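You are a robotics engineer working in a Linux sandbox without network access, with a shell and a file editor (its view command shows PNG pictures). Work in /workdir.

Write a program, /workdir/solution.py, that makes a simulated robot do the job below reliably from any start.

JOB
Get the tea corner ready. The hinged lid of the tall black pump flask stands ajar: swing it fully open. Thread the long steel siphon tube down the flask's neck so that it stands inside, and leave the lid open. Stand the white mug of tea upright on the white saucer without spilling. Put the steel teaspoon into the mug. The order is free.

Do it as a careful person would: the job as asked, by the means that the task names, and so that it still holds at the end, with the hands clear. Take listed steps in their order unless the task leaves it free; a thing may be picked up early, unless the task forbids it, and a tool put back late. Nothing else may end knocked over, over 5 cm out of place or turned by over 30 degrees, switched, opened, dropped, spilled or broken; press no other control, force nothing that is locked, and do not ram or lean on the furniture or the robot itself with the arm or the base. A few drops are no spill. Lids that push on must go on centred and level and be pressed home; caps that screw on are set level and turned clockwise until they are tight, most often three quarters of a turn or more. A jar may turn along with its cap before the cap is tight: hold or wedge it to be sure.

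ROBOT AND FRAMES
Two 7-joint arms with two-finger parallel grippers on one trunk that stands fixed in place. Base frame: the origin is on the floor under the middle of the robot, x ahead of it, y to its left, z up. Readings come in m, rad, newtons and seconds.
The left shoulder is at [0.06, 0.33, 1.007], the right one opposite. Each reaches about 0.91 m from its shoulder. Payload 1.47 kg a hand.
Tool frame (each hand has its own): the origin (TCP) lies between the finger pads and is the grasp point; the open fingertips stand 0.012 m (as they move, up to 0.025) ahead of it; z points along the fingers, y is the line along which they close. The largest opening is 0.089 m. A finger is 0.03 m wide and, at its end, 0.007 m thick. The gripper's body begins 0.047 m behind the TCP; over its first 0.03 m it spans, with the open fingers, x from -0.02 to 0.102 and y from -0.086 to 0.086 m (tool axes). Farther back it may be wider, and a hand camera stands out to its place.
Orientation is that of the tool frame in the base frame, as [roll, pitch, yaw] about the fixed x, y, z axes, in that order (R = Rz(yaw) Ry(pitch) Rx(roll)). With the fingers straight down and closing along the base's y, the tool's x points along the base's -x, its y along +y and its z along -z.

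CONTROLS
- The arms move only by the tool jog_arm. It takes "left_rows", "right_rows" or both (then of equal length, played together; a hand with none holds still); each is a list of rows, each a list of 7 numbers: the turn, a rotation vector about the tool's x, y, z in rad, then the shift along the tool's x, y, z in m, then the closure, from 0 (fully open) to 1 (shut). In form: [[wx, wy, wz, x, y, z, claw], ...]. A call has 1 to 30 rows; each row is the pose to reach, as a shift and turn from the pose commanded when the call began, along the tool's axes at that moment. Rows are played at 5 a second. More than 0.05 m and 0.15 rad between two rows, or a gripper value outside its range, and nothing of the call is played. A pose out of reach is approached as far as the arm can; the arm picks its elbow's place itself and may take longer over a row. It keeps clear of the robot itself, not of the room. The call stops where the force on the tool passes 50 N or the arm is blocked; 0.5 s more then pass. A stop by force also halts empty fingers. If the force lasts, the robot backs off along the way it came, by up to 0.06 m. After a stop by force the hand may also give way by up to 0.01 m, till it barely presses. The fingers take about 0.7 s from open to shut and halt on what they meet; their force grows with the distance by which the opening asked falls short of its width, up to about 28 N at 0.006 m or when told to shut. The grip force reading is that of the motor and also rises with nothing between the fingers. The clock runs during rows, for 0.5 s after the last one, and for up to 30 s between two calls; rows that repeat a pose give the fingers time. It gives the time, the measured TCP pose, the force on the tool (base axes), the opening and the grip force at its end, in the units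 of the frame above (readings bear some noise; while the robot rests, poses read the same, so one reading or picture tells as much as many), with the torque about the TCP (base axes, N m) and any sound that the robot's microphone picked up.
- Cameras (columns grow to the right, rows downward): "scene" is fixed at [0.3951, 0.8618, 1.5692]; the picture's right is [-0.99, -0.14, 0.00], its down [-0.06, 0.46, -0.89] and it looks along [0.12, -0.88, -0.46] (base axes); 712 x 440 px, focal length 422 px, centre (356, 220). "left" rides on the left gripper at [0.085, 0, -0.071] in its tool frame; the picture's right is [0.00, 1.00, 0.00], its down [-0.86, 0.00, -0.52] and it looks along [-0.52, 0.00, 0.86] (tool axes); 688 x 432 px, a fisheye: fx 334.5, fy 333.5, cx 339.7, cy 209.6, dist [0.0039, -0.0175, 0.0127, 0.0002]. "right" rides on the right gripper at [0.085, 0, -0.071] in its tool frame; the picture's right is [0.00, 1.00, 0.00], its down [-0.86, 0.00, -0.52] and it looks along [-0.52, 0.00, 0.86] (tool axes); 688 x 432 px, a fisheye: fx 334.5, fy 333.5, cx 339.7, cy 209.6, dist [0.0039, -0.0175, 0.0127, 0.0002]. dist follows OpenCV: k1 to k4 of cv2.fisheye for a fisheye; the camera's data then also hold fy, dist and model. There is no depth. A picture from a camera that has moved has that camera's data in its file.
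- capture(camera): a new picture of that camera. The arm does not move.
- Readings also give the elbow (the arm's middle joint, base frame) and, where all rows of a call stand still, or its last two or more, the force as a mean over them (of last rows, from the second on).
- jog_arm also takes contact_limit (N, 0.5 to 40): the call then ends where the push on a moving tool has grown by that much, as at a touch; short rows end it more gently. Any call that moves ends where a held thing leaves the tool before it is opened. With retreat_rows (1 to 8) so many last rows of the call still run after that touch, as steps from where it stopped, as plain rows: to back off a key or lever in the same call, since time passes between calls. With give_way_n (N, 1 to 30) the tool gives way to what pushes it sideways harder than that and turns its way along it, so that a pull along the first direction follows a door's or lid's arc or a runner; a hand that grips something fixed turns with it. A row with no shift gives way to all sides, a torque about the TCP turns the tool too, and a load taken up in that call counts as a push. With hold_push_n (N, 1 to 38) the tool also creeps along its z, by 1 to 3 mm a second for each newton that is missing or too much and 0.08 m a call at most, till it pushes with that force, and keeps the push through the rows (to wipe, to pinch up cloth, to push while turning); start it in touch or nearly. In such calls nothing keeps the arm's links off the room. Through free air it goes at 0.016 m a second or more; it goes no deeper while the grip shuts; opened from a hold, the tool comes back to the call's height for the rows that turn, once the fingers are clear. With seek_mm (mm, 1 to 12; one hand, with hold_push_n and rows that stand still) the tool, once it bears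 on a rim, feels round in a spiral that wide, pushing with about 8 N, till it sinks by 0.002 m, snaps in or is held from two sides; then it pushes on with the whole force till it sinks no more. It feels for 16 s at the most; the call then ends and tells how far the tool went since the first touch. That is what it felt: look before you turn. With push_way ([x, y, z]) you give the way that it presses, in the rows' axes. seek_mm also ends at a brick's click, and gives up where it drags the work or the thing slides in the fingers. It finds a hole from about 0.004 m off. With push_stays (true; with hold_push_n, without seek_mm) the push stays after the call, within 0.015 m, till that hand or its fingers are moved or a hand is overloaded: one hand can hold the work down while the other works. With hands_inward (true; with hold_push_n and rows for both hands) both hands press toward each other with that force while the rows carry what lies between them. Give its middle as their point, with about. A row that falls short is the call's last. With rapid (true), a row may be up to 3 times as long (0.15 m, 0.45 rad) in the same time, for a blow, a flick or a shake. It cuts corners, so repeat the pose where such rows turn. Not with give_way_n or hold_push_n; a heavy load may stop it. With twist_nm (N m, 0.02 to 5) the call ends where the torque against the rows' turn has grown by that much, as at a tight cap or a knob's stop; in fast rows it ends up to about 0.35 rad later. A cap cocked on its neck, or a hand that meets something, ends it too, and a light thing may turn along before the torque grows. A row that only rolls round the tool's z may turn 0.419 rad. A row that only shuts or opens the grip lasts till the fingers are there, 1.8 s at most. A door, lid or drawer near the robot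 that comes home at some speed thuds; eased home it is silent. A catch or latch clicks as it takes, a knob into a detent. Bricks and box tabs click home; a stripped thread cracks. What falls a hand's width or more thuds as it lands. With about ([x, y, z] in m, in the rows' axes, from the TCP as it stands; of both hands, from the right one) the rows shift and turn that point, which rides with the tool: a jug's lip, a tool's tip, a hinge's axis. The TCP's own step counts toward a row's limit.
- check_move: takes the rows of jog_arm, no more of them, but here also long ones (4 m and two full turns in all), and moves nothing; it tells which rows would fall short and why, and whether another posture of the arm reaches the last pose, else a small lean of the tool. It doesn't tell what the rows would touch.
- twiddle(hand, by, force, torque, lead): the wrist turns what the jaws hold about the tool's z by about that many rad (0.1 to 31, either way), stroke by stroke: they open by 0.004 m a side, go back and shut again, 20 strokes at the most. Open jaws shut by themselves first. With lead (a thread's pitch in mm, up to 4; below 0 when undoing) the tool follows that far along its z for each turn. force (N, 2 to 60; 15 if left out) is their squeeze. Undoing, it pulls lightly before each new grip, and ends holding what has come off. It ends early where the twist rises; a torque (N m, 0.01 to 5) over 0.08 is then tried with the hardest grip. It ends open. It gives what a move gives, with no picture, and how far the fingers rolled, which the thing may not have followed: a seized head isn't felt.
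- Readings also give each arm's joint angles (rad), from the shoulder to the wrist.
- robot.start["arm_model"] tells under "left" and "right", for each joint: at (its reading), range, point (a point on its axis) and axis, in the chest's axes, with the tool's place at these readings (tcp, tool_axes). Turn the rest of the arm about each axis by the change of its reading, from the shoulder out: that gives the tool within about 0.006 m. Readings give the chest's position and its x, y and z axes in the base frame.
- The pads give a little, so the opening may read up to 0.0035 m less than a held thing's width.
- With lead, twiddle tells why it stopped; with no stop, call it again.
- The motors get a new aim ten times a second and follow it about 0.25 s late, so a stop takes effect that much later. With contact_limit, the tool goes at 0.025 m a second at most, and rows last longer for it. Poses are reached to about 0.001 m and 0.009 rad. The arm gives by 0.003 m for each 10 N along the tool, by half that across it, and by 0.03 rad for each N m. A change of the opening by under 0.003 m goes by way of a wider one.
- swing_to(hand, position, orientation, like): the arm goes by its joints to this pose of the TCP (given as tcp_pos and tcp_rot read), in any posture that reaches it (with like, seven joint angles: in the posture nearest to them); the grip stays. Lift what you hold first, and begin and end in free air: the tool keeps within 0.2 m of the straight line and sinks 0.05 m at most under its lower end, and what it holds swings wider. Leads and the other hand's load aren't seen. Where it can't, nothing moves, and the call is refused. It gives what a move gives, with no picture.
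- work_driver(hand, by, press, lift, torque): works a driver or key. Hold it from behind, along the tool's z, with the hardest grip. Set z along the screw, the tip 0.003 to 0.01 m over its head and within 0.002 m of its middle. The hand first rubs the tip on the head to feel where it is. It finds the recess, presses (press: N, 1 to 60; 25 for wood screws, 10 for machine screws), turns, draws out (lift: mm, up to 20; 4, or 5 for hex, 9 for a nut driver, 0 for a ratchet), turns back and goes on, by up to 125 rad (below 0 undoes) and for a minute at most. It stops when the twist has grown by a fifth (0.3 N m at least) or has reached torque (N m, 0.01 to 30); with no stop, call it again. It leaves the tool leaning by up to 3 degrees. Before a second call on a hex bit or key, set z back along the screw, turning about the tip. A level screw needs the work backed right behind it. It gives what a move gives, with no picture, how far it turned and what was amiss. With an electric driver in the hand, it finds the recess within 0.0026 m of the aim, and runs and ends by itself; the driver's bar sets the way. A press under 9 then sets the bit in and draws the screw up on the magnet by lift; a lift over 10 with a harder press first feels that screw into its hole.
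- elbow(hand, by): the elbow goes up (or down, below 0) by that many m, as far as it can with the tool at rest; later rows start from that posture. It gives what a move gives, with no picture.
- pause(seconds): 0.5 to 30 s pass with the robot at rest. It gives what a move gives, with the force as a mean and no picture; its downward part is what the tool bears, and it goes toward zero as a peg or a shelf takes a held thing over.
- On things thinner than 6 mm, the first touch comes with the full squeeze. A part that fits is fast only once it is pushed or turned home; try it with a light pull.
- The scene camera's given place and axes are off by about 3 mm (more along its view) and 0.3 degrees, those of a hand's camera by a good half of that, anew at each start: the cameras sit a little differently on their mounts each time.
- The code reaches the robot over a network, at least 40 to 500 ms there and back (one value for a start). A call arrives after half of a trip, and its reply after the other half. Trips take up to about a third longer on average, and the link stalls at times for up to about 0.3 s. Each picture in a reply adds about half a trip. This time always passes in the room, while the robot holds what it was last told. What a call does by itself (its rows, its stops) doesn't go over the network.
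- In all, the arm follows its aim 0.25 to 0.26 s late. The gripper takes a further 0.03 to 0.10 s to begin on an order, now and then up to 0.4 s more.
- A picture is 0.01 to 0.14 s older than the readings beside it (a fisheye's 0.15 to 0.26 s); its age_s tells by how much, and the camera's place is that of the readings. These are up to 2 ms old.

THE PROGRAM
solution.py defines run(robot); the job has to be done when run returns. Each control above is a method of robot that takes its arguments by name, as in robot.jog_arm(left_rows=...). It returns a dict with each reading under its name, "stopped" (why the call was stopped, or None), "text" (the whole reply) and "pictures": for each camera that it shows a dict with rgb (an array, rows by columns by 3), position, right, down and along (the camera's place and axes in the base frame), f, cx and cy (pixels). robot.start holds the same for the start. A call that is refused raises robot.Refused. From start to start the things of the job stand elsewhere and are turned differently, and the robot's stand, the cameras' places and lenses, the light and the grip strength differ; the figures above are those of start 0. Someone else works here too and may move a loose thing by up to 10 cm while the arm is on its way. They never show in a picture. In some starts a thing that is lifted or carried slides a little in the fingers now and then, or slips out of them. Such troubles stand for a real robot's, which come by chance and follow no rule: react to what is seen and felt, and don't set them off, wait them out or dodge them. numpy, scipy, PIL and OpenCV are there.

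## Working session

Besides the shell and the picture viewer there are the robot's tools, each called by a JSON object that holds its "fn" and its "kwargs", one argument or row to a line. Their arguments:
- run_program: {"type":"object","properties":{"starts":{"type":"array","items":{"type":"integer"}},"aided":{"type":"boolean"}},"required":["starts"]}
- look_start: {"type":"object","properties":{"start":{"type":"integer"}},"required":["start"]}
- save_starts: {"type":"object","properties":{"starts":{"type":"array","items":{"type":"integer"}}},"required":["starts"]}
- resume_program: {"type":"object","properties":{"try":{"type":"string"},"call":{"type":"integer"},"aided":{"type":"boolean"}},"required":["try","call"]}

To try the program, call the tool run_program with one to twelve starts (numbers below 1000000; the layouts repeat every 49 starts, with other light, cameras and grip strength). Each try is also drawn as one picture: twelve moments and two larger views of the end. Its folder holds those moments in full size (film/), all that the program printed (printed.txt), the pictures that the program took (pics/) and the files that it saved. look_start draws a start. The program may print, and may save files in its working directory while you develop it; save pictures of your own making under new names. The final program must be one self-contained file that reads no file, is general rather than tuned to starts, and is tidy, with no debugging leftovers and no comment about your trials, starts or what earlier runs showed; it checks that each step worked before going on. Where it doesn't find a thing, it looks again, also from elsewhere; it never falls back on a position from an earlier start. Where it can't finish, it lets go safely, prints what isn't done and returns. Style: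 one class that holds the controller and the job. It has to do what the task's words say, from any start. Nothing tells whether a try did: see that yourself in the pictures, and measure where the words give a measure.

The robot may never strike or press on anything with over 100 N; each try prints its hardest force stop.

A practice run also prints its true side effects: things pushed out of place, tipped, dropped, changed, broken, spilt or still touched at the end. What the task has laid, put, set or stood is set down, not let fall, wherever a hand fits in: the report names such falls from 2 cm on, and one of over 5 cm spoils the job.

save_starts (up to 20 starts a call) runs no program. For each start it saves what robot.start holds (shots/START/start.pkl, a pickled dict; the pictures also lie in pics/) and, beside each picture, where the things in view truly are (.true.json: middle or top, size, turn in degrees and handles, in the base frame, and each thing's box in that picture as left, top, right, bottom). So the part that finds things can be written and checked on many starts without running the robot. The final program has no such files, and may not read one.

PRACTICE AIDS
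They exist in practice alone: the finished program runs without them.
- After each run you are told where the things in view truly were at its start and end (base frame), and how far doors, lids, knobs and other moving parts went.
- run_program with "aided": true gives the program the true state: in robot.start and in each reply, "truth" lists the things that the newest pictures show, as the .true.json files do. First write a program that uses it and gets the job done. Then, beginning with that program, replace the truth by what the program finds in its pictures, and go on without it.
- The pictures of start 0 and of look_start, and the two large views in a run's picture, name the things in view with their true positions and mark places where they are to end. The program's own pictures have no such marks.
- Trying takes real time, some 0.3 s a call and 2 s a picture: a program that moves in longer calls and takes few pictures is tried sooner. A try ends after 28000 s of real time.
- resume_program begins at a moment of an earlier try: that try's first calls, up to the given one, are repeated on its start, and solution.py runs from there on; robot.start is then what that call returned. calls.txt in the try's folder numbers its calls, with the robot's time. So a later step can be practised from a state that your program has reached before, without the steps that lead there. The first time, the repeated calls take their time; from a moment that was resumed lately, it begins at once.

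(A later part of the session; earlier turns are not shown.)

```bash
cd /workdir; cat dev/parts/2a_sight.py dev/parts/2b_things.py dev/parts/2c_flask.py
```

```text
    # ---------------------------------------------------------------- pictures

    @staticmethod
    def project(view, points):
        """Pixels of points in the base frame; those behind the camera fall outside the picture."""
        x, y, z = np.moveaxis((np.asarray(points, float) - view.position) @ view.axes.T, -1, 0)
        if view.dist is None:
            scale = 1 / np.maximum(z, 1e-3)
        else:
            off = np.sqrt(x * x + y * y) + 1e-9
            angle = np.minimum(np.arctan2(off, z), 1.5)
            scale = angle * np.polyval(np.r_[view.dist[::-1], 1], angle ** 2) / off
        return np.stack([view.cx + view.f * scale * x, view.cy + view.fy * scale * y], -1)

    @staticmethod
    def sample(image, pixels):
        """The image's values at these pixels, zero outside it."""
        flat = pixels.reshape(-1, 2)
        rows = np.zeros((len(flat) // 1024 + 1, 1024, 2), np.float32)
        rows.reshape(-1, 2)[:len(flat)] = np.clip(flat, -9, 9999)
        values = cv2.remap(image, rows, None, cv2.INTER_LINEAR).reshape((-1,) + image.shape[2:])
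        return values[:len(flat)].reshape(pixels.shape[:-1] + image.shape[2:])

    @staticmethod
    def blur(image, sigma):
        return cv2.GaussianBlur(image, (0, 0), sigma)

    @classmethod
    def slopes(cls, shade, sigma):
        shade = cls.blur(shade, sigma)
        return cv2.Sobel(shade, -1, 1, 0, scale=0.125), cv2.Sobel(shade, -1, 0, 1, scale=0.125)

    def cover(self, view, centres, radii):
        """The pixels that these balls cover."""
        mask = np.zeros(view.shade.shape, np.uint8)
        turn = np.arange(16)[:, None] * np.pi / 8
        for centre, radius in zip(centres, radii):
            ray = centre - view.position
            distance = np.linalg.norm(ray)
            if ray @ view.axes[2] > 0.3 * distance and distance > 1.2 * radius:
                side = self.unit(np.cross(ray, view.axes[0]))
                rim = np.cos(turn) * side + np.sin(turn) * np.cross(ray / distance, side)
                outline = self.project(view, centre + rim * radius * distance / np.sqrt(distance ** 2 - radius ** 2))
                cv2.fillConvexPoly(mask, np.round(outline).astype(np.int32), 1)
        return mask > 0

    def read_picture(self, picture):
        """A picture with its camera, its measures of edge and speckle, and the pixels that the robot leaves free."""
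        rgb = picture["rgb"].astype(np.float32)
        view = SimpleNamespace(
            rgb=rgb, shade=np.log(rgb.mean(2) + 10), position=np.array(picture["position"]),
            axes=np.array([picture["right"], picture["down"], picture["along"]]), f=picture["f"],
            fy=picture.get("fy", picture["f"]), cx=picture["cx"], cy=picture["cy"],
            dist=np.array(picture["dist"]) if picture.get("model") == "fisheye" else None)
        gx, gy = self.slopes(view.shade, 0.8)
        view.slope = np.dstack([gx, gy])
        xx, yy, xy = (self.blur(part, 2.5) for part in (gx * gx, gy * gy, gx * gy))
        weakest = np.maximum((xx + yy) / 2 - np.hypot((xx - yy) / 2, xy), 0)
        view.speckle = weakest / (weakest + 0.012 ** 2)
        rows, columns = np.indices(view.shade.shape)
        hidden = (view.dist is not None) & (np.hypot(columns - view.cx, rows - view.cy) > 1.0 * view.f)
        for hand in HANDS:
            balls = np.concatenate([HAND_BALLS, self.finger_balls(self.opening(hand)), self.load[hand]])
            hidden = hidden | self.cover(view, self.arm_balls(hand, self.joints(hand)[None])[0][0], ARM_BALLS[:, 4])
            hidden |= self.cover(view, self.carry(self.tool(hand), balls[:, :3]), balls[:, 3] + 0.002)
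        view.free = cv2.erode(np.uint8(~hidden), np.ones((5, 5), np.uint8), borderValue=0).astype(np.float32)
        return view

    def capture(self, camera):
        return self.read_picture(self.robot.capture(camera=camera)["pictures"][camera])

    def look(self, points, own, distance, slope, earlier=()):
        """Takes a picture of these points with an empty hand's camera, from a place away from the earlier views."""
        rand, count, target = self.rng.uniform, 2500, np.mean(points, 0)
        axes = self.facing(rand(-np.pi, np.pi, count), rand(*slope, count), rand(-np.pi, np.pi, count))
        places = target - axes[..., 2] * rand(*distance, (count, 1))
        poses = self.pose(places, axes @ self.spin(Y, CAMERA_SQUINT)) @ self.pose(-CAMERA_AT)
        free = (self.hand_gap(poses, self.bare_balls(WIDEST), self.scenery()) > 0.04) & (self.spare_reach(poses) > 0.02)
        poses, places, axes = poses[free], places[free], axes[free]
        rays = points - places[:, None]
        x, y, z = np.moveaxis(rays @ axes, -1, 0)
        lines = points[:, None] - rays[:, :, None] * np.linspace(0.15, 0.9, 12)[:, None]
        clear = self.gap(self.scenery([*own, "counter"]), lines, np.full(12, 0.01)) > 0
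        merit = 5 * np.mean(clear & (np.abs(x) < 0.42 * z) & (np.abs(y) < z), 1)
        for view in earlier:
            merit += 2 * np.minimum(np.linalg.norm(axes[..., 2] - self.unit(target - view.position), axis=1), 0.9)
        best = np.argsort(-merit)[:120]
        merits = {hand: merit[best] for hand in HANDS if not len(self.load[hand])}
        return self.capture(self.approach(poses[best, None], merits, WIDEST, "to look")[0])

    @classmethod
    def grid(cls, xs, ys, z=0.0):
        return np.stack(np.broadcast_arrays(xs[None, :], ys[:, None], z), -1)

    # ---------------------------------------------------------------- finding the kitchen

    def find_room(self, views):
        """Places the kitchen where its granite shows speckle and the wall, sink and cupboards next to it do not."""
        points, signs = [], []
        for start, end, inward, outward in GRANITE_BORDERS:
            for point in np.linspace(start, end, 14):
                for way, sign in ((inward, 1), (outward, -1)):
                    points += [point + np.multiply(way, depth) for depth in (0.004, 0.010, 0.018, 0.028, 0.045)]
                    signs += [sign] * 5
        points, signs = np.array(points), np.array(signs)
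        best = np.array([0.35, -0.60, 0.0])
        for reach, step in ((0.45, 0.0125), (0.02, 0.002)):
            span = np.arange(-reach, reach + step / 2, step)
            corners = best + self.grid(span[np.abs(span) < 0.25], span).reshape(-1, 3)
            score = 0
            for view in views:
                sharp = np.clip(0.5 / np.linalg.norm(best + points - view.position, axis=1), 0, 1)
                pixels = self.project(view, corners[:, None] + points)
                score = score + self.sample((view.speckle - 0.5) * view.free, pixels) @ (signs * sharp)
            best = corners[np.argmax(score)]
        self.furnish(best + (0.004, -0.003, 0))

    # ---------------------------------------------------------------- finding things on the counter

    def from_above(self, view):
        """The view as seen straight down from its place, with measures of how each spot differs from granite."""
        origin, height = self.corner + (-0.2, -0.12, COUNTER), view.position[2] - COUNTER
        pixels = self.project(view, origin + self.grid(np.arange(720) * PIXEL, np.arange(960) * PIXEL))
        rgb, free = np.log(self.sample(self.blur(view.rgb, 0.6), pixels) + 10), self.sample(view.free, pixels)
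        cx, cy = (view.position - origin)[:2] / PIXEL
        plan = SimpleNamespace(position=view.position, axes=np.array([X, Y, -Z]), f=height / PIXEL, fy=height / PIXEL,
                               cx=cx, cy=cy, dist=None, free=cv2.erode(free, np.ones((3, 3))))
        plan.detail = np.linalg.norm(np.gradient(pixels, axis=0), axis=-1).astype(np.float32)
        plan.detail = np.minimum(plan.detail, np.linalg.norm(np.gradient(pixels, axis=1), axis=-1).astype(np.float32))
        granite = np.zeros(free.shape, bool)
        granite[100:700, 165:520] = free[100:700, 165:520] > 0.9
        granite &= plan.detail >= np.median(plan.detail[granite]) if granite.any() else False
        if granite.sum() < 2000:
            granite[:], plan.free[:] = True, 0
        shade, blue = rgb.mean(2), rgb[..., 2] - rgb[..., 0]
        gx, gy = self.slopes(shade, 0.7)
        power = gx * gx + gy * gy
        scale = power + np.median(power[granite]) + 1e-6
        shade, blue = shade - np.median(shade[granite]), blue - np.median(blue[granite])
        glint = np.clip((shade - self.blur(shade, 10) + 1.5 * (blue - self.blur(blue, 10)) - 0.4) / 0.4, 0, 1)
        plan.fields = {"edge": np.dstack([gy * gy - gx * gx, -2 * gx * gy]) / (scale + np.median(power[granite]))[..., None],
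                       "plain": 1 - 2 * power / scale, "light": np.clip(shade / 0.35, -1, 1),
                       "dark": np.clip(-shade / 0.7, -1, 1),
                       "glint": cv2.dilate(glint * plan.free, cv2.getStructuringElement(cv2.MORPH_ELLIPSE, (15, 15)))}
        return plan

    def outline(self, view, solids):
        """The pixels that these solids cover."""
        mask, turn = np.zeros(view.free.shape, np.uint8), self.bearing(np.arange(16) * np.pi / 8)
        for frame, half, middle in solids:
            rim = np.array(self.mesh((-1, 1), (-1, 1), (0,))).T * half if middle is None else turn * (half[0] + middle)
            corners = self.carry(frame, np.r_[rim - half[-1] * Z, rim + half[-1] * Z])
            corners[:, 2] = np.minimum(corners[:, 2], view.position[2] - 0.02)
            cv2.fillConvexPoly(mask, cv2.convexHull(np.round(self.project(view, corners)).astype(np.int32)), 1)
        return mask

    def weigh(self, plan, hidden, smear=0.0):
        """A plan's measures, weighted by how well each spot is seen."""
        weight = plan.free * np.minimum(plan.detail, 1) * (1 - cv2.dilate(self.outline(plan, hidden), np.ones((7, 7))))
        fields = {kind: (field.T * weight.T).T.copy() for kind, field in plan.fields.items()} | {"seen": weight}
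        if smear:
            fields = {kind: self.blur(field, smear / PIXEL) for kind, field in fields.items()}
        return plan, fields

    def match(self, seen, frames, marks):
        """How well the weighed plans bear out a thing's marks at each of these poses."""
        frames, total = np.float32(frames), np.zeros(len(frames))
        turns = frames[:, :3, :3].transpose(1, 0, 2)
        for kind, rows in marks.items():
            rows = np.float32(rows)
            places, (tx, ty, tz) = turns @ rows[:, :3].T + frames[:, :3, 3].T[..., None], turns @ rows[:, 3:6].T
            for plan, fields in seen:
                x, y, z = places - np.float32(plan.position)[:, None, None]
                if kind == "edge":
                    nx, ny, nz = ty * z - tz * y, tz * x - tx * z, tx * y - ty * x
                    out = rows[:, 6] / np.sqrt(nx * nx + ny * ny + nz * nz + 1e-8)
                    x, y, z = x + out * nx, y + out * ny, z + out * nz
                scale = np.float32(plan.f) / np.maximum(-z, 1e-3)
                values = self.sample(fields[kind], np.stack([x * scale + float(plan.cx), y * scale + float(plan.cy)], -1))
                if kind == "edge":
                    values = ((values[..., 0] * (ny * ny - nx * nx) - 2 * values[..., 1] * nx * ny)
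                              / (nx * nx + ny * ny + 0.02 * z * z))
                total += values @ rows[:, 7]
        return total

    @classmethod
    def marks(cls, *strokes):
        """A thing's marks, by kind, from strokes: (kind, weight, points along it, distance of a tube's outline)."""
        marks = {}
        for kind, weight, points, *sides in strokes:
            points = np.array(points, float)
            along = cls.unit(np.gradient(points, axis=0)) if kind == "edge" else 0 * points
            for side in (-sides[0], sides[0]) if sides else (0,):
                rest = np.tile([side, weight / len(points) / (1 + len(sides))], (len(points), 1))
                marks[kind] = np.r_[marks.get(kind, np.zeros((0, 8))), np.c_[points, along, rest]]
        spots = marks["edge"][::4, :7]
        return marks | {"seen": np.c_[spots, np.full(len(spots), -CHANCE / len(spots))]}

    @classmethod
    def ring(cls, radius, z, count):
        return cls.bearing((np.arange(count) + 0.5) * 2 * np.pi / count) * radius + z * Z

    def look_of(self, name):
        """What a thing looks like, in its own frame."""
        ring, line = self.ring, np.linspace
        if name == "saucer":
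            return self.marks(("edge", 1.0, ring(.0805, .0195, 48)), ("plain", 0.4, ring(.07, .018, 16)),
                              ("plain", 0.2, ring(.035, .008, 8)), ("light", 0.4, ring(.073, .019, 16)),
                              ("plain", -0.2, ring(.092, .019, 16)))
        if name == "mug":
            handle = MUG_HANDLE
            return self.marks(("edge", 1.0, ring(.038, .088, 40)), ("edge", 0.4, ring(.0345, .088, 24)),
                              ("light", 0.3, ring(.0365, .089, 20)), ("edge", 0.4, line(.015 * Z, .08 * Z, 8), .0375),
                              ("plain", 0.3, ring(.03, .075, 12)), ("edge", 0.5, handle, .0065), ("plain", 0.15, handle),
                              ("light", 0.15, handle))
        if name == "spoon":
            handle = np.c_[line(-.066, .018, 16), np.zeros(16), line(.003, .011, 16)]
            return self.marks(("edge", 0.7, handle[:8], .0038), ("edge", 0.7, handle[8:], .0025), ("edge", 0.4, handle),
                              ("edge", 0.6, ring(np.array([.0215, .014, 0]), .01, 20) + .048 * X),
                              ("glint", 0.4, [(.04, 0, .005), (.055, 0, .005)]))
        tube = line(-.04 * Z, -.206 * Z, 20)
        return self.marks(("edge", 1.2, tube, .004), ("edge", 0.3, tube), ("plain", 0.2, tube[::2]),
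                          ("dark", 0.6, ring(.016, .002, 8)), ("dark", 0.2, line(.008 * Z, .024 * Z, 3)),
                          ("edge", 0.4, ring(.0235, .005, 16)), ("edge", 0.4, ring(.0235, -.016, 16)),
                          ("edge", 0.2, line(-.004 * Z, .004 * Z, 3), .0235))

    def standing(self, name, rows):
        """Poses of a thing that rests on the counter, or of the mug on the saucer, from rows of x, y and heading."""
        places = np.c_[rows[:, :2], np.full(len(rows), COUNTER)]
        if name == "mug" and "saucer" in self.places:
            places[np.linalg.norm(rows[:, :2] - self.places["saucer"][:2], axis=1) < 0.1, 2] += SAUCER_FLOOR
        frames = self.pose(places, self.spin(Z, rows[:, 2]))
        return frames @ self.pose(*SIPHON_LYING) if name == "siphon" else frames

    def search(self, name, plans, known=None):
        """The best place for a thing, as x, y and heading, and how like the thing it looks there (about 1 at best).

        With a known place, only its surroundings are searched and it has the benefit of the doubt.
        """
        marks, count = self.look_of(name), {"saucer": 1, "mug": 12}.get(name, 60)
        hidden = [solid for other in HIDERS[name] for solid in self.solids.get(other, [])]
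        blurred, sharp = ([self.weigh(plan, hidden, smear) for plan in plans] for smear in (0.002, 0.0))

        def score(rows):
            favour = 0 if known is None else 0.15 * np.exp(-(((rows - known) / (0.01, 0.01, 0.15)) ** 2).sum(1))
            return self.match(sharp, self.standing(name, rows), marks) + favour

        places = self.grid(np.arange(0.0, 0.5, 0.005), np.arange(0.0, 0.8, 0.005)).reshape(-1, 3) + self.corner
        if known is not None:
            places = places[np.linalg.norm(places[:, :2] - known[:2], axis=1) < 0.125]
        rows = np.c_[np.repeat(places[:, :2], count, 0), np.tile(np.arange(count) * 2 * np.pi / count, len(places))]
        for every, keep in ((3, 20000), (1, 1500)):
            few = {kind: part[::every] * np.r_[np.ones(7), len(part) / len(part[::every])] for kind, part in marks.items()}
            scores = np.concatenate([self.match(blurred, self.standing(name, part), few)
                                     for part in np.array_split(rows, len(rows) // 4000 + 1)])
            rows = rows[np.argsort(-scores)[:keep]]
        rows = rows[np.sort(np.unique(np.round(rows / (0.015, 0.015, 0.3)), axis=0, return_index=True)[1])[:40]]
        rows = rows if known is None else np.r_[rows, [known] * 4]
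        rows, values = self.climb(score, rows, (0.003, 0.003, 3.0 / count if count > 1 else 0.0), 12, 16)
        self.rivals = rows, values
        frame = self.standing(name, rows[:1])
        chance = self.match(sharp, frame, {"seen": marks["seen"]})[0]
        return rows[0], (self.match(sharp, frame, marks)[0] - chance) / max(-chance / CHANCE, 0.7)

    # ---------------------------------------------------------------- finding the flask

    def flask_shapes(self):
        """The convex parts of the flask, from the farthest to the nearest: (whether it is black, its corners)."""
        turned = [np.concatenate([self.ring(*ring, 20) for ring in rings]) for rings in FLASK_RINGS]
        mirrored = [np.r_[half, np.multiply(half, (1, -1, 1))] for half in FLASK_HALVES]
        return mirrored[:3] + turned[:3] + mirrored[3:] + [part + 0.0686 * X for part in turned[3:]]

    def darkness(self, view, smear):
        """A measure whose sum is highest over a dark patch that a lighter ground surrounds."""
        gx, gy = self.slopes(view.shade, smear)
        size = np.sqrt(gx * gx + gy * gy + (0.06 / smear) ** 2)
        outflow = cv2.Sobel(gx / size, -1, 1, 0, scale=0.125) + cv2.Sobel(gy / size, -1, 0, 1, scale=0.125)
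        usual = np.median(view.shade[view.free > 0])
        dark = np.clip((usual - DARK[0] - view.shade) / 0.3, -1, 1)
        distance = np.linalg.norm(self.corner + (0.3, 0.3, 1.1) - view.position)
        return view, (outflow + dark * np.float32(DARK[1] * max(distance, 0.3) / view.f)) * view.free

    def flask_match(self, seen, rows, parts=range(10)):
        """How well the views bear out the flask's outline for rows of x, y, heading and lid angle."""
        frames, shapes = self.pose(rows[:, :3] * (1, 1, 0), self.spin(Z, rows[:, 2])), self.flask_shapes()
        lids = frames @ self.pose(HINGE, self.spin(-Y, rows[:, 3]))
        corners, total = [self.carry(lids if k > 6 else frames, shapes[k]) for k in parts], np.zeros(len(rows))
        for view, evidence in seen:
            outlines = [np.clip(self.project(view, points), -900, 1500) for points in corners]
            low = np.clip(np.min([part.min(1) for part in outlines], 0), 0, evidence.shape[::-1]).astype(int)
            high = np.clip(np.max([part.max(1) for part in outlines], 0) + 2, 0, evidence.shape[::-1]).astype(int)
            outlines = [np.int32(np.round(8 * (part - low[:, None]))) for part in outlines]
            for n in np.flatnonzero((high > low).all(1)):
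                patch = evidence[low[n, 1]:high[n, 1], low[n, 0]:high[n, 0]]
                mask = np.zeros(patch.shape, np.uint8)
                for k, outline in zip(parts, outlines):
                    cv2.fillConvexPoly(mask, cv2.convexHull(outline[n]), int(k != 4), cv2.LINE_8, 3)
                total[n] += cv2.mean(patch, mask)[0] * cv2.countNonZero(mask)
        return total

    def search_flask(self, views):
        """The flask's x, y, heading and lid angle that fit these views best, and their score."""
        rough, sharp = ([self.darkness(view, smear) for view in views] for smear in (2.5, 1.0))
        places = self.grid(np.arange(0.05, 0.5, 0.015), np.arange(0.05, 0.72, 0.015)).reshape(-1, 3) + self.corner
        rows = np.c_[places, np.zeros(len(places))]
        rows = rows[np.argsort(-self.flask_match(rough, rows, (3, 4, 5)))[:8]]
        rows, values = self.climb(lambda rows: self.flask_match(rough, rows, (3, 4, 5)), rows, (.012, .012, 0, 0), 6, 6)
        rows = rows[np.sort(np.unique(np.round(rows / 0.03), axis=0, return_index=True)[1])[:3]]
        place, heading, lid = self.mesh(np.arange(len(rows)), np.arange(24) * np.pi / 12, (0.6, 1.1, LID_OPEN))
        rows = np.c_[rows[place, :2], heading, lid]
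        rows = rows[np.argsort(-self.flask_match(rough, rows))[:10]]
        rows = self.climb(lambda rows: self.flask_match(rough, rows), rows, (.007, .007, .12, .15), 7, 8)[0]
        rows, values = self.climb(lambda rows: self.flask_match(sharp, rows), rows[:4], (.004, .004, .05, .05), 10, 12)
        self.rivals = rows, values
        return rows[0], values[0]
```

```bash
cd /workdir; cat dev/parts/3_job.py
```

```text
    # ---------------------------------------------------------------- where the things are

    def hinge(self, angle):
        return self.flask @ self.pose(HINGE, self.spin(-Y, angle))

    def lid_solids(self, frame=np.eye(4)):
        return [self.post(*sizes, frame) for sizes in LID_POSTS] + [self.box(*sizes, frame) for sizes in LID_BOXES]

    def note_flask(self, x, y, front, lid):
        self.flask, self.lid = self.pose((x, y, 0), self.spin(Z, front)), lid
        self.solids["flask"] = ([self.post(*sizes, self.flask) for sizes in FLASK_POSTS]
                                + [self.box(*sizes, self.flask) for sizes in FLASK_BOXES]
                                + [self.post(0, 0, 0.068, 1.14, 1.176, self.flask, bore=0.059)])
        self.solids["lid"] = self.lid_solids(self.hinge(lid))

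    def note_siphon(self, frame):
        self.siphon = frame
        self.solids["siphon"] = [self.post(0, 0, 0.024, -0.025, 0.027, frame),
                                 self.post(0, 0, 0.005, -SIPHON_LENGTH, 0, frame)]

    def note_mug(self, x, y, handle, foot):
        self.mug = self.pose((x, y, foot), self.spin(Z, handle))
        self.solids["mug"] = [self.post(0, 0, MUG_RADIUS, 0, MUG_HEIGHT, self.mug),
                              self.box(0.03, 0.079, -0.009, 0.009, 0.015, 0.085, self.mug)]

    def note_saucer(self, x, y):
        self.saucer = np.array([x, y, COUNTER + SAUCER_FLOOR])
        self.solids["saucer"] = [self.post(x, y, SAUCER_RADIUS, COUNTER, COUNTER + SAUCER_HEIGHT)]

    def note_spoon(self, x, y, bowl):
        self.spoon = self.pose((x, y, COUNTER), self.spin(Z, bowl))
        self.solids["spoon"] = [self.box(-0.07, 0.07, -0.014, 0.014, 0, 0.014, self.spoon)]

    # ---------------------------------------------------------------- taking and letting go

    def follow_shift(self, planned, seen, way, name):
        """The way moved along with a thing that is seen close to where the way was planned for."""
        distance, angle = self.apart(planned, seen)
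        if distance > 0.015 or angle > 0.2:
            raise Trouble(f"the {name} is no longer where it was")
        return seen @ np.linalg.inv(planned) @ way

    def take(self, hand, way, widths, name):
        """Goes along the way and shuts the fingers; backs out again unless they hold something of these widths."""
        opening = self.opening(hand)
        self.move(hand, way[:-1], step=0.015)
        self.jog(hand, way[-1:], step=0.004, contact_limit=4)
        if self.apart(self.tool(hand), way[-1])[0] < 0.007:
            self.set_fingers(hand, 0.0)
            if widths[0] < self.opening(hand) < widths[1]:
                return
            self.set_fingers(hand, opening)
        self.move(hand, way[-2::-1], step=0.015)
        raise Trouble(f"the fingers missed the {name}")

    def hold(self, hand, name, frame, balls):
        """Notes that a thing now rides in the hand; gives the tool's pose in the thing's frame."""
        grip = np.linalg.inv(frame) @ self.aim[hand]
        self.load[hand] = np.c_[self.carry(np.linalg.inv(grip), balls[:, :3]), balls[:, 3]]
        self.solids.pop(name, None)
        return grip

    def let_go(self, hand, opening, way):
        self.set_fingers(hand, opening)
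        self.load[hand] = np.zeros((0, 4))
        self.move(hand, way, step=0.012)

    def backing(self, poses, *distances):
        """Ways that lie these distances behind the tool poses."""
        return np.stack([poses @ self.pose(-distance * Z) for distance in distances], -3)

    def bare_balls(self, opening):
        return np.concatenate([HAND_BALLS, self.finger_balls(opening)])

    # ---------------------------------------------------------------- the lid

    def lid_pushes(self, angles, count=5000):
        """Ways in which the shut fingers slip under the lid's beak and carry it over, and their merits."""
        rand = self.rng.uniform
        hinges, fingers, lid = self.hinge(angles), self.finger_balls(0.0), self.lid_solids()
        pad = fingers[:, 3] < 0.01
        axes = self.facing(rand(-np.pi, np.pi, count), rand(-0.5, 0.7, count), rand(-np.pi, np.pi, count))
        axes = self.spin(-self.flask[:3, 1], rand(0, 1, (count, 1)) * (angles - angles.mean())) @ axes[:, None]
        axes = np.swapaxes(hinges[:, :3, :3], 1, 2) @ axes
        axes = axes[axes[..., 2, 2].min(1) > -0.45]
        slant = np.maximum(-axes[..., 2, 2], 0)
        own = self.pose((0.172, 0, -0.04) - (0.014 + 0.02 * slant[..., None]) * axes[..., 2], axes)
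        for _ in range(5):
            own[..., 2, 3] += np.minimum(self.hand_gap(own, fingers[pad], lid[-2:]), 0.04)
        clear = self.hand_gap(own, np.concatenate([HAND_BALLS, fingers[~pad]]), lid).min(1) > 0.005
        own, slant = own[clear], slant[clear].max(1)
        before, after = self.backing(self.shifted(own[:, 0], -0.02 * Z), 0.045, 0.0), self.shifted(own[:, -1:], -0.035 * Z)
        turning = np.linalg.norm(own[:, 0, :3, :3] - own[:, -1, :3, :3], axis=(1, 2))
        return np.concatenate([hinges[0] @ before, hinges @ own, hinges[-1] @ after], 1), 0.2 * turning - 3 * slant ** 2

    def lid_pinches(self, angles):
        """Ways in which the fingers take the lid's beak by its sides, from behind, and turn with it."""
        out, pitch, roll = self.mesh((0.150, 0.160, 0.170), np.radians(np.arange(40, 95, 3)), (0, np.pi))
        axes = self.facing(0.0, pitch, roll)
        own = self.pose(out[:, None] * X + 0.012 * Z - 0.011 * axes[..., 2], axes)
        own = own[self.hand_gap(own, HAND_BALLS, self.lid_solids()) > 0.005]
        hinges = self.hinge(angles)
        ways = [hinges[0] @ self.backing(own, 0.06, 0.03), hinges @ own[:, None], hinges[-1] @ self.backing(own, 0.055)]
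        return np.concatenate(ways, 1), np.zeros(len(own))

    def reach_lid(self):
        """Brings a hand to the lid, to swing it all the way or else half of it; gives the hand, its way and its opening."""
        for goal in (LID_OPEN + 0.015, (self.lid + LID_OPEN) / 2):
            for strokes, opening in ((self.lid_pushes, 0.0), (self.lid_pinches, 0.075)):
                ways, merit = strokes(np.linspace(self.lid, goal, 7))
                room = self.hand_gap(ways, self.bare_balls(opening), self.scenery(["lid"])).min(1)
                good = np.flatnonzero((room > 0.01) & (self.spare_reach(ways).min(1) > 0))[:400]
                self.solids["lid"] = self.lid_solids(self.hinge(self.lid)) + self.lid_solids(self.hinge(goal))
                merit = (merit + np.minimum(room, 0.035) / 0.035)[good]
                try:
                    hand, k = self.approach(ways[good], dict.fromkeys(HANDS, merit), opening, "to the lid")
                    return hand, ways[good[k]], opening, goal
                except NoWay:
                    continue
        raise NoWay("no safe way found to the lid")

    def swing_lid(self):
        planned = self.flask
        hand, way, opening, goal = self.reach_lid()
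        self.check_flask(hand)
        way = self.follow_shift(planned, self.flask, way, "flask")
        if opening:
            self.take(hand, way[:3], (0.02, 0.062), "lid")
        else:
            self.move(hand, way[:2], step=0.015)
        swung = self.jog(hand, way[2:-1], step=0.005, turn=0.05, contact_limit=20 if opening else 8)
        self.solids["lid"] = self.lid_solids(self.hinge(goal)) + ([] if swung else self.solids["lid"])
        self.lid = goal
        self.let_go(hand, opening, [self.aim[hand] @ np.linalg.inv(way[-2]) @ way[-1]])

    def open_lid(self):
        self.find_flask()
        if self.lid < LID_OPEN - LID_SLACK:
            self.swing_lid()
            self.find_flask()
        if self.lid < LID_OPEN - LID_SLACK:
            raise Trouble(f"the lid stands at {np.degrees(self.lid):.0f} degrees")

    # ---------------------------------------------------------------- the siphon

    def siphon_grips(self):
        """Tool poses in the siphon's frame: across its flange, at several slants, the camera on either side."""
        axes = self.facing(0.0, *self.mesh(np.radians([12, 20, 28, 36, 44]), (0, np.pi)))
        return self.pose(0.003 * Z - 0.013 * axes[..., 2], axes)

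    def siphon_picks(self, frame, grips):
        """Clear ways down to these grips on the lying siphon: the ways, their grips and their merits."""
        grip, twist = self.mesh(np.arange(len(grips)), (-0.15, 0.0, 0.15))
        ways = self.backing(frame @ self.pose(axes=self.spin(Z, twist)) @ grips[grip], 0.08, 0.03, 0.0)
        balls = self.bare_balls(SIPHON_OPENING)
        room = self.hand_gap(ways, balls, self.scenery(["counter", "siphon", "spoon"])).min(1)
        free = (room > 0.008) & (self.hand_gap(ways[:, -1], balls, self.solids["counter"]) > 0.001)
        return ways[free], grip[free], (np.minimum(room, 0.03) / 0.03 - 2 * np.abs(twist))[free]

    def threaded(self, rise, lean, heading, lift=0.0):
        """Poses of the siphon this far short of its seat, its tube through the neck's middle; a lean of 1 just fits."""
        size = np.linalg.norm(lean, axis=-1) + 1e-9
        most = np.interp(rise, [0.008, 0.016, 0.045, 0.08, 0.11], [0.0, 0.25, 0.30, 0.40, 0.55]) + 5 * lift
        axes = self.spin(self.bearing(np.arctan2(lean[..., 0], -lean[..., 1])), most * np.minimum(size, 1))
        place = self.carry(self.flask, (0, 0, NECK - 0.008)) + axes[..., 2] * np.expand_dims(SIPHON_SEAT + 0.008 + rise, -1)
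        return self.pose(place + np.expand_dims(lift, -1) * Z, axes @ self.spin(Z, heading))

    def threading_room(self, frames, tools, hands):
        """The least spare room that hand and tube have at the flask, beyond what each part of the scene needs."""
        balls = self.bare_balls(SIPHON_WIDTH + 0.004)
        return np.minimum.reduce([
            self.hand_gap(tools, balls, self.scenery(["flask", "lid", "siphon"])) - 0.010,
            self.hand_gap(tools, balls, self.solids["lid"]) - 0.002,
            self.hand_gap(tools, balls, self.solids["flask"]) + 0.001,
            self.hand_gap(frames, SIPHON_BALLS[3:], self.solids["lid"] + self.solids["flask"][1:]) + 0.002,
            0.3 * self.spare_reach(tools, hands)])

    def threadings(self, grips, rise, hands):
        """Tool ways that thread the siphon to this far short of its seat and back away: ways, grips and merits.

        A way is bred from a row of numbers: its grip, its heading, its last lean, its first lean and its turn.
        """
        rises = np.array([0.1865, 0.1865, 0.145] + [r for r in RISES[::-1] if r >= rise] + [rise])
        lift, part = np.r_[0.058, 0.02, np.zeros(len(rises) - 2)], np.interp(rises, [rise + 0.03, 0.18], [0, 1])

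        def end_room(rows):
            frames = self.threaded(rise, rows[:, 2:4], rows[:, 1])
            tools = frames @ grips[rows[:, 0].astype(int)]
            return np.minimum(self.threading_room(frames, tools, hands), self.threading_room(frames, tools @ away, hands))

        def build(rows):
            lean = rows[:, None, 2:4] + part[:, None] * (rows[:, None, 4:6] - rows[:, None, 2:4])
            frames = self.threaded(rises, lean, rows[:, 1:2] + part * np.clip(rows[:, 6:], -0.6, 0.6), lift)
            ways = frames @ grips[rows[:, :1].astype(int)]
            ways[:, -1] = ways[:, -1] @ away
            room = self.threading_room(frames, ways, hands)
            merit = (np.minimum(room[:, :-4].min(1), 0.015) / 0.015 + np.minimum(room[:, -4:].min(1), 0.006) / 0.012
                     - np.arccos(np.minimum(frames[:, [1, -1], 2, 2], 1)) @ (0.7, 1.0))
            return ways, merit + 500 * np.minimum(room.min(1), 0), room.min(1) > 0

        away, rand = self.pose(-0.045 * Z), self.rng.uniform
        rows = np.c_[self.rng.integers(len(grips), size=2000), rand(-np.pi, np.pi, 2000), rand(-0.8, 0.8, (2000, 5))]
        rows = rows[np.argsort(-np.minimum(end_room(rows), 0), kind="stable")[:150]]
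        rows, room = self.climb(lambda rows: np.minimum(end_room(rows), 0.001), rows, (0, .15, .5, .5, 0, 0, 0), 6, 4)
        rows = rows[room > -0.0005]
        if len(rows):
            rows = self.climb(lambda rows: build(rows)[1], rows, (0, .04, .15, .15, .7, .7, .3), 7, 2 + 100 // len(rows))[0]
        ways, merit, free = build(rows)
        return ways[free], rows[free, 0].astype(int), merit[free]

    def pick_siphon(self):
        """Takes the siphon by its head, so that it can be lowered far; gives the hand and the tool's pose in its frame."""
        planned, grips, balls = self.siphon, self.siphon_grips(), self.bare_balls(SIPHON_OPENING)
        ways, grip, merit = self.siphon_picks(planned, grips)
        reach = {hand: self.prospects(hand, ways, balls) for hand in HANDS}
        worth = {hand: np.full(len(grips), -np.inf) for hand in HANDS}
        for rise, cost in zip(RISES, RISE_COSTS):
            threadings, used, value = self.threadings(grips, rise, HANDS)
            for hand in HANDS:
                value_here = value + self.prospects(hand, threadings, self.bare_balls(SIPHON_WIDTH)) - cost
                np.maximum.at(worth[hand], used, value_here)
            best = max(np.max(worth[hand][grip] + merit + reach[hand], initial=-np.inf) for hand in HANDS)
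            if best > 5.2 - cost:
                break
        if best < max(values.max() for values in worth.values()) + 0.5 and not self.siphon_shifted:
            self.shift_siphon()
            return self.pick_siphon()
        hand, k = self.approach(ways, {hand: worth[hand][grip] + merit for hand in HANDS}, SIPHON_OPENING, "to the siphon")
        self.check_siphon(hand)
        way = self.follow_shift(planned, self.siphon, ways[k], "siphon")
        self.take(hand, way, (0.038, 0.052), "siphon")
        grip = self.hold(hand, "siphon", self.siphon, SIPHON_BALLS)
        self.move(hand, [self.shifted(way[-1], 0.02 * Z), self.shifted(way[0], 0.01 * Z)], step=0.012)
        return hand, grip

    def shift_siphon(self):
        """Takes the siphon by its tube and lays it where a hand can get at its head."""
        self.siphon_shifted, rand, count = True, self.rng.uniform, 400
        middle = self.carry(self.siphon, -0.05 * Z)
        tube = self.unit(self.siphon[:3, 2] * (1, 1, 0))
        heading = np.arctan2(tube[1], tube[0])
        turns = rand(-1, 1, count) * rand(0, np.pi, count)
        places = np.c_[self.corner[:2] + rand((0.05, 0.15), (0.25, 0.6), (count, 2)), np.full(count, middle[2])]
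        moves = self.pose(places, self.spin(Z, turns)) @ self.pose(-middle)
        frames = moves @ self.siphon
        inside = self.carry(frames, SIPHON_BALLS[:, :3])[..., 0].min(1) > self.corner[0] + 0.05
        free = self.hand_gap(frames, SIPHON_BALLS, self.scenery(["counter", "siphon"])) > 0.02
        value = np.array([np.sum(self.siphon_picks(frame, self.siphon_grips())[2]) if ok else -np.inf
                          for frame, ok in zip(frames, inside & free)])
        to_wall = -frames[:, 1, 2]
        value = value / 15 + to_wall - 3 * np.linalg.norm(places - middle, axis=1) - 0.2 * np.abs(turns)
        best = np.argsort(-value)[:12]
        grasps = np.array([self.pose(middle - 0.015 * axes[:, 2], axes) for pitch in (1.15, np.pi / 2, 2.0)
                           for axes in self.facing(heading, pitch, np.array([0, np.pi]))])
        grasps, moved = np.tile(grasps, (len(best), 1, 1)), np.repeat(moves[best], len(grasps), 0)
        ways = np.stack([self.shifted(pose, up * Z) for pose, up in
                         [(grasps, 0.09), (grasps, 0.03), (grasps, 0), (grasps, 0.025)]]
                        + [self.shifted(moved @ grasps, up * Z) for up in (0.025, -0.001, 0.08)], 1)
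        room = self.hand_gap(ways, self.bare_balls(0.03), self.scenery(["counter", "siphon", "spoon"])).min(1)
        merit = np.repeat(value[best], len(ways) // len(best)) + np.minimum(room, 0.03) / 0.03
        good, planned = np.isfinite(merit) & (room > 0.006), self.siphon
        hand, k = self.approach(ways[good], dict.fromkeys(HANDS, merit[good]), 0.03, "to shift the siphon")
        self.check_siphon(hand)
        way = ways[good][k]
        way[:4] = self.follow_shift(planned, self.siphon, way[:4], "siphon")
        self.take(hand, way[:3], (0.003, 0.012), "siphon's tube")
        self.move(hand, way[3:5], step=0.012, turn=0.06)
        self.jog(hand, way[5:6], step=0.004, contact_limit=3)
        self.let_go(hand, 0.03, way[6:])
        self.note_siphon(moved[good][k] @ planned)
        self.find_siphon()

    def reach_neck(self, hand, grip):
        """Brings the siphon's tip over the neck; gives the tool's way down and how far short of the seat it ends."""
        balls = self.bare_balls(SIPHON_WIDTH)
        for rise in RISES:
            ways, _, merit = self.threadings(grip[None], rise, [hand])
            found = self.plan(hand, ways, merit, balls)
            if found:
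                self.travel(hand, found[1])
                return ways[found[0]], rise
        raise NoWay("no safe way found into the flask's neck")

    def thread_siphon(self):
        self.find_siphon()
        hand, grip = self.pick_siphon()
        planned = self.flask
        way, rise = self.reach_neck(hand, grip)
        self.rise = rise
        self.check_flask(hand)
        way = self.follow_shift(planned, self.flask, way, "flask")
        arrived = self.jog(hand, way[:-1], step=0.005, turn=0.04, contact_limit=3)
        self.arrived = arrived, self.apart(self.aim[hand], way[-2])[0]
        self.let_go(hand, SIPHON_WIDTH + 0.008, [self.aim[hand] @ np.linalg.inv(way[-2]) @ way[-1]])

    # ---------------------------------------------------------------- the mug

    def mug_carries(self, mug, grips, height):
        """Tool ways that carry the upright mug straight to above the saucer, for several turns of it."""
        turns = np.array([0, 0.4, -0.4, 0.8, -0.8, 1.3, -1.3, 2.0, -2.0])
        heading = np.arctan2(mug[1, 0], mug[0, 0])
        start, part = np.r_[mug[:2, 3], COUNTER + height], np.linspace(0, 1, 6)
        places = start + part[:, None] * (np.r_[self.saucer[:2], start[2]] - start)
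        frames = self.pose(places, self.spin(Z, heading + turns[:, None] * part))
        frames = np.concatenate([frames, self.pose(self.saucer, frames[:, -1:, :3, :3])], 1)
        free = self.hand_gap(frames, MUG_BALLS, self.scenery(["counter", "mug", "saucer"])).min(1) > 0.003
        ways = frames[free, None] @ grips[:, None]
        ways = np.concatenate([ways, self.backing(ways[:, :, -1], 0.07)], 2)
        return ways, np.broadcast_to(-0.3 * np.abs(turns[free, None]), ways.shape[:2])

    def pick_mug(self):
        """Takes the mug from above, across its body; gives the hand and the tool's pose in the mug's frame."""
        heading, pitch, roll = self.mesh(np.arange(24) * np.pi / 12, np.radians([88, 72, 56]), (0, np.pi))
        axes = self.facing(heading, pitch, roll)
        grips = self.pose((MUG_HEIGHT - 0.036 + 0.05 * np.cos(pitch) ** 2)[:, None] * Z, axes)
        reaches, balls = self.backing(self.mug @ grips, 0.09, 0.045, 0.0), self.bare_balls(WIDEST)
        free = (self.hand_gap(reaches, balls, self.solids["mug"]).min(1) > 0.003) & (np.abs(np.sin(heading)) < 0.8)
        carries, merit = self.mug_carries(self.mug, grips[free], MUG_CARRY)
        merit = (merit + pitch[free] - 0.7 * np.abs(np.sin(heading[free]))).ravel()
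        ways = np.concatenate([np.broadcast_to(reaches[free], carries.shape[:2] + (3, 4, 4)), carries], 2)
        ways = ways.reshape(-1, *ways.shape[2:])
        room = self.hand_gap(ways, balls, self.scenery(["mug"])).min(1)
        merit, planned = merit + np.minimum(room, 0.03) / 0.03, self.mug
        good = np.array([k for k in np.argsort(-merit) if room[k] > 0.008][:300], int)
        hand, k = self.approach(ways[good], dict.fromkeys(HANDS, merit[good]), WIDEST, "to the mug")
        self.check_mug(hand)
        self.take(hand, self.follow_shift(planned, self.mug, ways[good[k], :3], "mug"), (0.066, 0.083), "mug")
        return hand, self.hold(hand, "mug", self.mug, MUG_BALLS)

    def carry_mug(self, hand, grip):
        """Carries the mug low and level to above the saucer; gives the poses that set it down and back away."""
        for height in (MUG_CARRY, 0.06, 0.11):
            ways, merit = self.mug_carries(self.aim[hand] @ np.linalg.inv(grip), grip[None], height)
            ways, merit, balls = ways[:, 0], merit[:, 0], self.bare_balls(WIDEST)
            along, good = self.follow(hand, np.tile(self.joints(hand), (len(ways), 1)), ways)
            good &= self.hand_gap(ways, balls, self.scenery()).min(1) > 0.005
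            worth, safe = self.rate(hand, along, balls)
            if (good & safe).any():
                way = ways[np.argmax(np.where(good & safe, worth + merit, -np.inf))]
                self.move(hand, way[:-2], step=0.008, turn=0.05)
                return way[-2:]
        raise NoWay("no safe way found to the saucer")

    def place_mug(self):
        self.find_saucer()
        self.find_mug()
        hand, grip = self.pick_mug()
        down, away = self.carry_mug(hand, grip)
        self.check_saucer(hand)
        self.jog(hand, [self.shifted(down, -0.005 * Z)], step=0.003, contact_limit=3)
        mug = self.aim[hand] @ np.linalg.inv(grip)
        self.let_go(hand, WIDEST, [self.aim[hand] @ np.linalg.inv(down) @ away])
        self.note_mug(*mug[:2, 3], np.arctan2(mug[1, 0], mug[0, 0]), self.saucer[2])

    # ---------------------------------------------------------------- the spoon

    def spoon_grips(self):
        """Tool poses in the spoon's frame, across its handle with the fingertips on the counter, and their merits."""
        along, slant, roll = self.mesh((-0.046, -0.034), (-0.4, -0.2, 0, 0.2, 0.4, 0.6), (0, np.pi))
        axes = self.facing(0.0, np.pi / 2 - slant, roll)
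        tips = np.c_[along + 0.008 * np.sign(slant), 0 * slant, 0.015 * np.abs(np.sin(slant))]
        return self.pose(tips - self.fingertip(0.01) * axes[..., 2], axes), -3 * np.abs(slant)

    def spoon_dips(self, grips):
        """Tool ways that stand the spoon in the mug, leaning toward its rim, and back away: ways, grips and merits."""
        rand, count = self.rng.uniform, 1000
        grip, heading, twist = self.rng.integers(len(grips), size=count), rand(-np.pi, np.pi, count), rand(-1, 1, count)
        short = self.rng.choice((0.0, 0.006, 0.012), count)
        out, up, lean = np.array([(0.004, MUG_HEIGHT + 0.045, 0.3), (0.002, MUG_HEIGHT, 0.3), (0.006, 0.045, 0.36),
                                  (0.012, 0.009, 0.42)]).T
        tips = self.mug[:3, 3] + self.bearing(heading)[:, None] * out[:, None] + Z * (up + short[:, None])[..., None]
        axes = self.spin(Z, heading)[:, None] @ self.spin(Y, np.pi / 2 - lean) @ self.spin(X, twist)[:, None]
        ways = self.pose(tips, axes) @ self.pose((-SPOON_LENGTH / 2, 0, -0.008)) @ grips[grip, None]
        ways = np.concatenate([ways, self.shifted(self.backing(ways[:, -1], 0.05), 0.015 * Z)], 1)
        free = self.hand_gap(ways, self.bare_balls(0.025), self.scenery(["spoon"])).min(1) > 0.002
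        free = np.flatnonzero(free & (self.spare_reach(ways).min(1) > 0))[:250]
        return ways[free], grip[free], (-0.4 * np.abs(twist) - 80 * short)[free]

    def pick_spoon(self):
        """Takes the spoon by its handle and lifts it; gives the hand and the tool's pose in the spoon's frame."""
        planned, balls, (grips, grip_merit) = self.spoon, self.bare_balls(SPOON_OPENING), self.spoon_grips()
        grip, skew = self.mesh(np.arange(len(grips)), (0.0, 0.25, -0.25, 0.5, -0.5))
        pivots = grips[grip] @ self.pose(self.fingertip(0.01) * Z)
        pivots[:, :3, :3] = np.eye(3)
        frames = planned @ pivots @ self.pose(axes=self.spin(Z, skew)) @ np.linalg.inv(pivots)
        ways = np.stack([self.shifted(self.backing(frames @ grips[grip], back)[:, 0], up * Z)
                         for back, up in ((0.055, 0.02), (0, 0.02), (0, -0.003))], 1)
        others = self.scenery(["counter", "spoon"])
        room = self.hand_gap(ways, balls, others).min(1)
        free = (room > 0.003) & ((self.hand_gap(frames, SPOON_BALLS, others) > 0) | (skew == 0))
        merit = np.where(free, np.minimum(room, 0.015) / 0.015 + grip_merit[grip] - 2 * np.abs(skew), -np.inf)
        dips, used, value = self.spoon_dips(grips)
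        worth = {hand: np.full(len(grips), -np.inf) for hand in HANDS}
        for hand in HANDS:
            np.maximum.at(worth[hand], used, value + self.prospects(hand, dips, balls))
        hand, k = self.approach(ways, {hand: worth[hand][grip] + merit for hand in HANDS}, SPOON_OPENING, "to the spoon")
        self.check_spoon(hand)
        way = self.follow_shift(planned, self.spoon, ways[k], "spoon")
        self.take(hand, way, (0.0012, 0.02), "spoon")
        self.hold(hand, "spoon", self.aim[hand] @ np.linalg.inv(grips[grip[k]]), SPOON_BALLS)
        self.move(hand, way[1::-1], step=0.012)
        return hand, grips[grip[k]]

    def place_spoon(self):
        self.find_mug()
        self.find_spoon()
        hand, grip = self.pick_spoon()
        ways, _, merit = self.spoon_dips(grip[None])
        way = ways[self.approach(ways, {hand: merit}, None, "to the mug")[1]]
        self.check_mug(hand)
        self.jog(hand, way[:-1], step=0.005, contact_limit=2.5)
        self.let_go(hand, 0.025, [self.aim[hand] @ np.linalg.inv(way[-2]) @ way[-1]])
```

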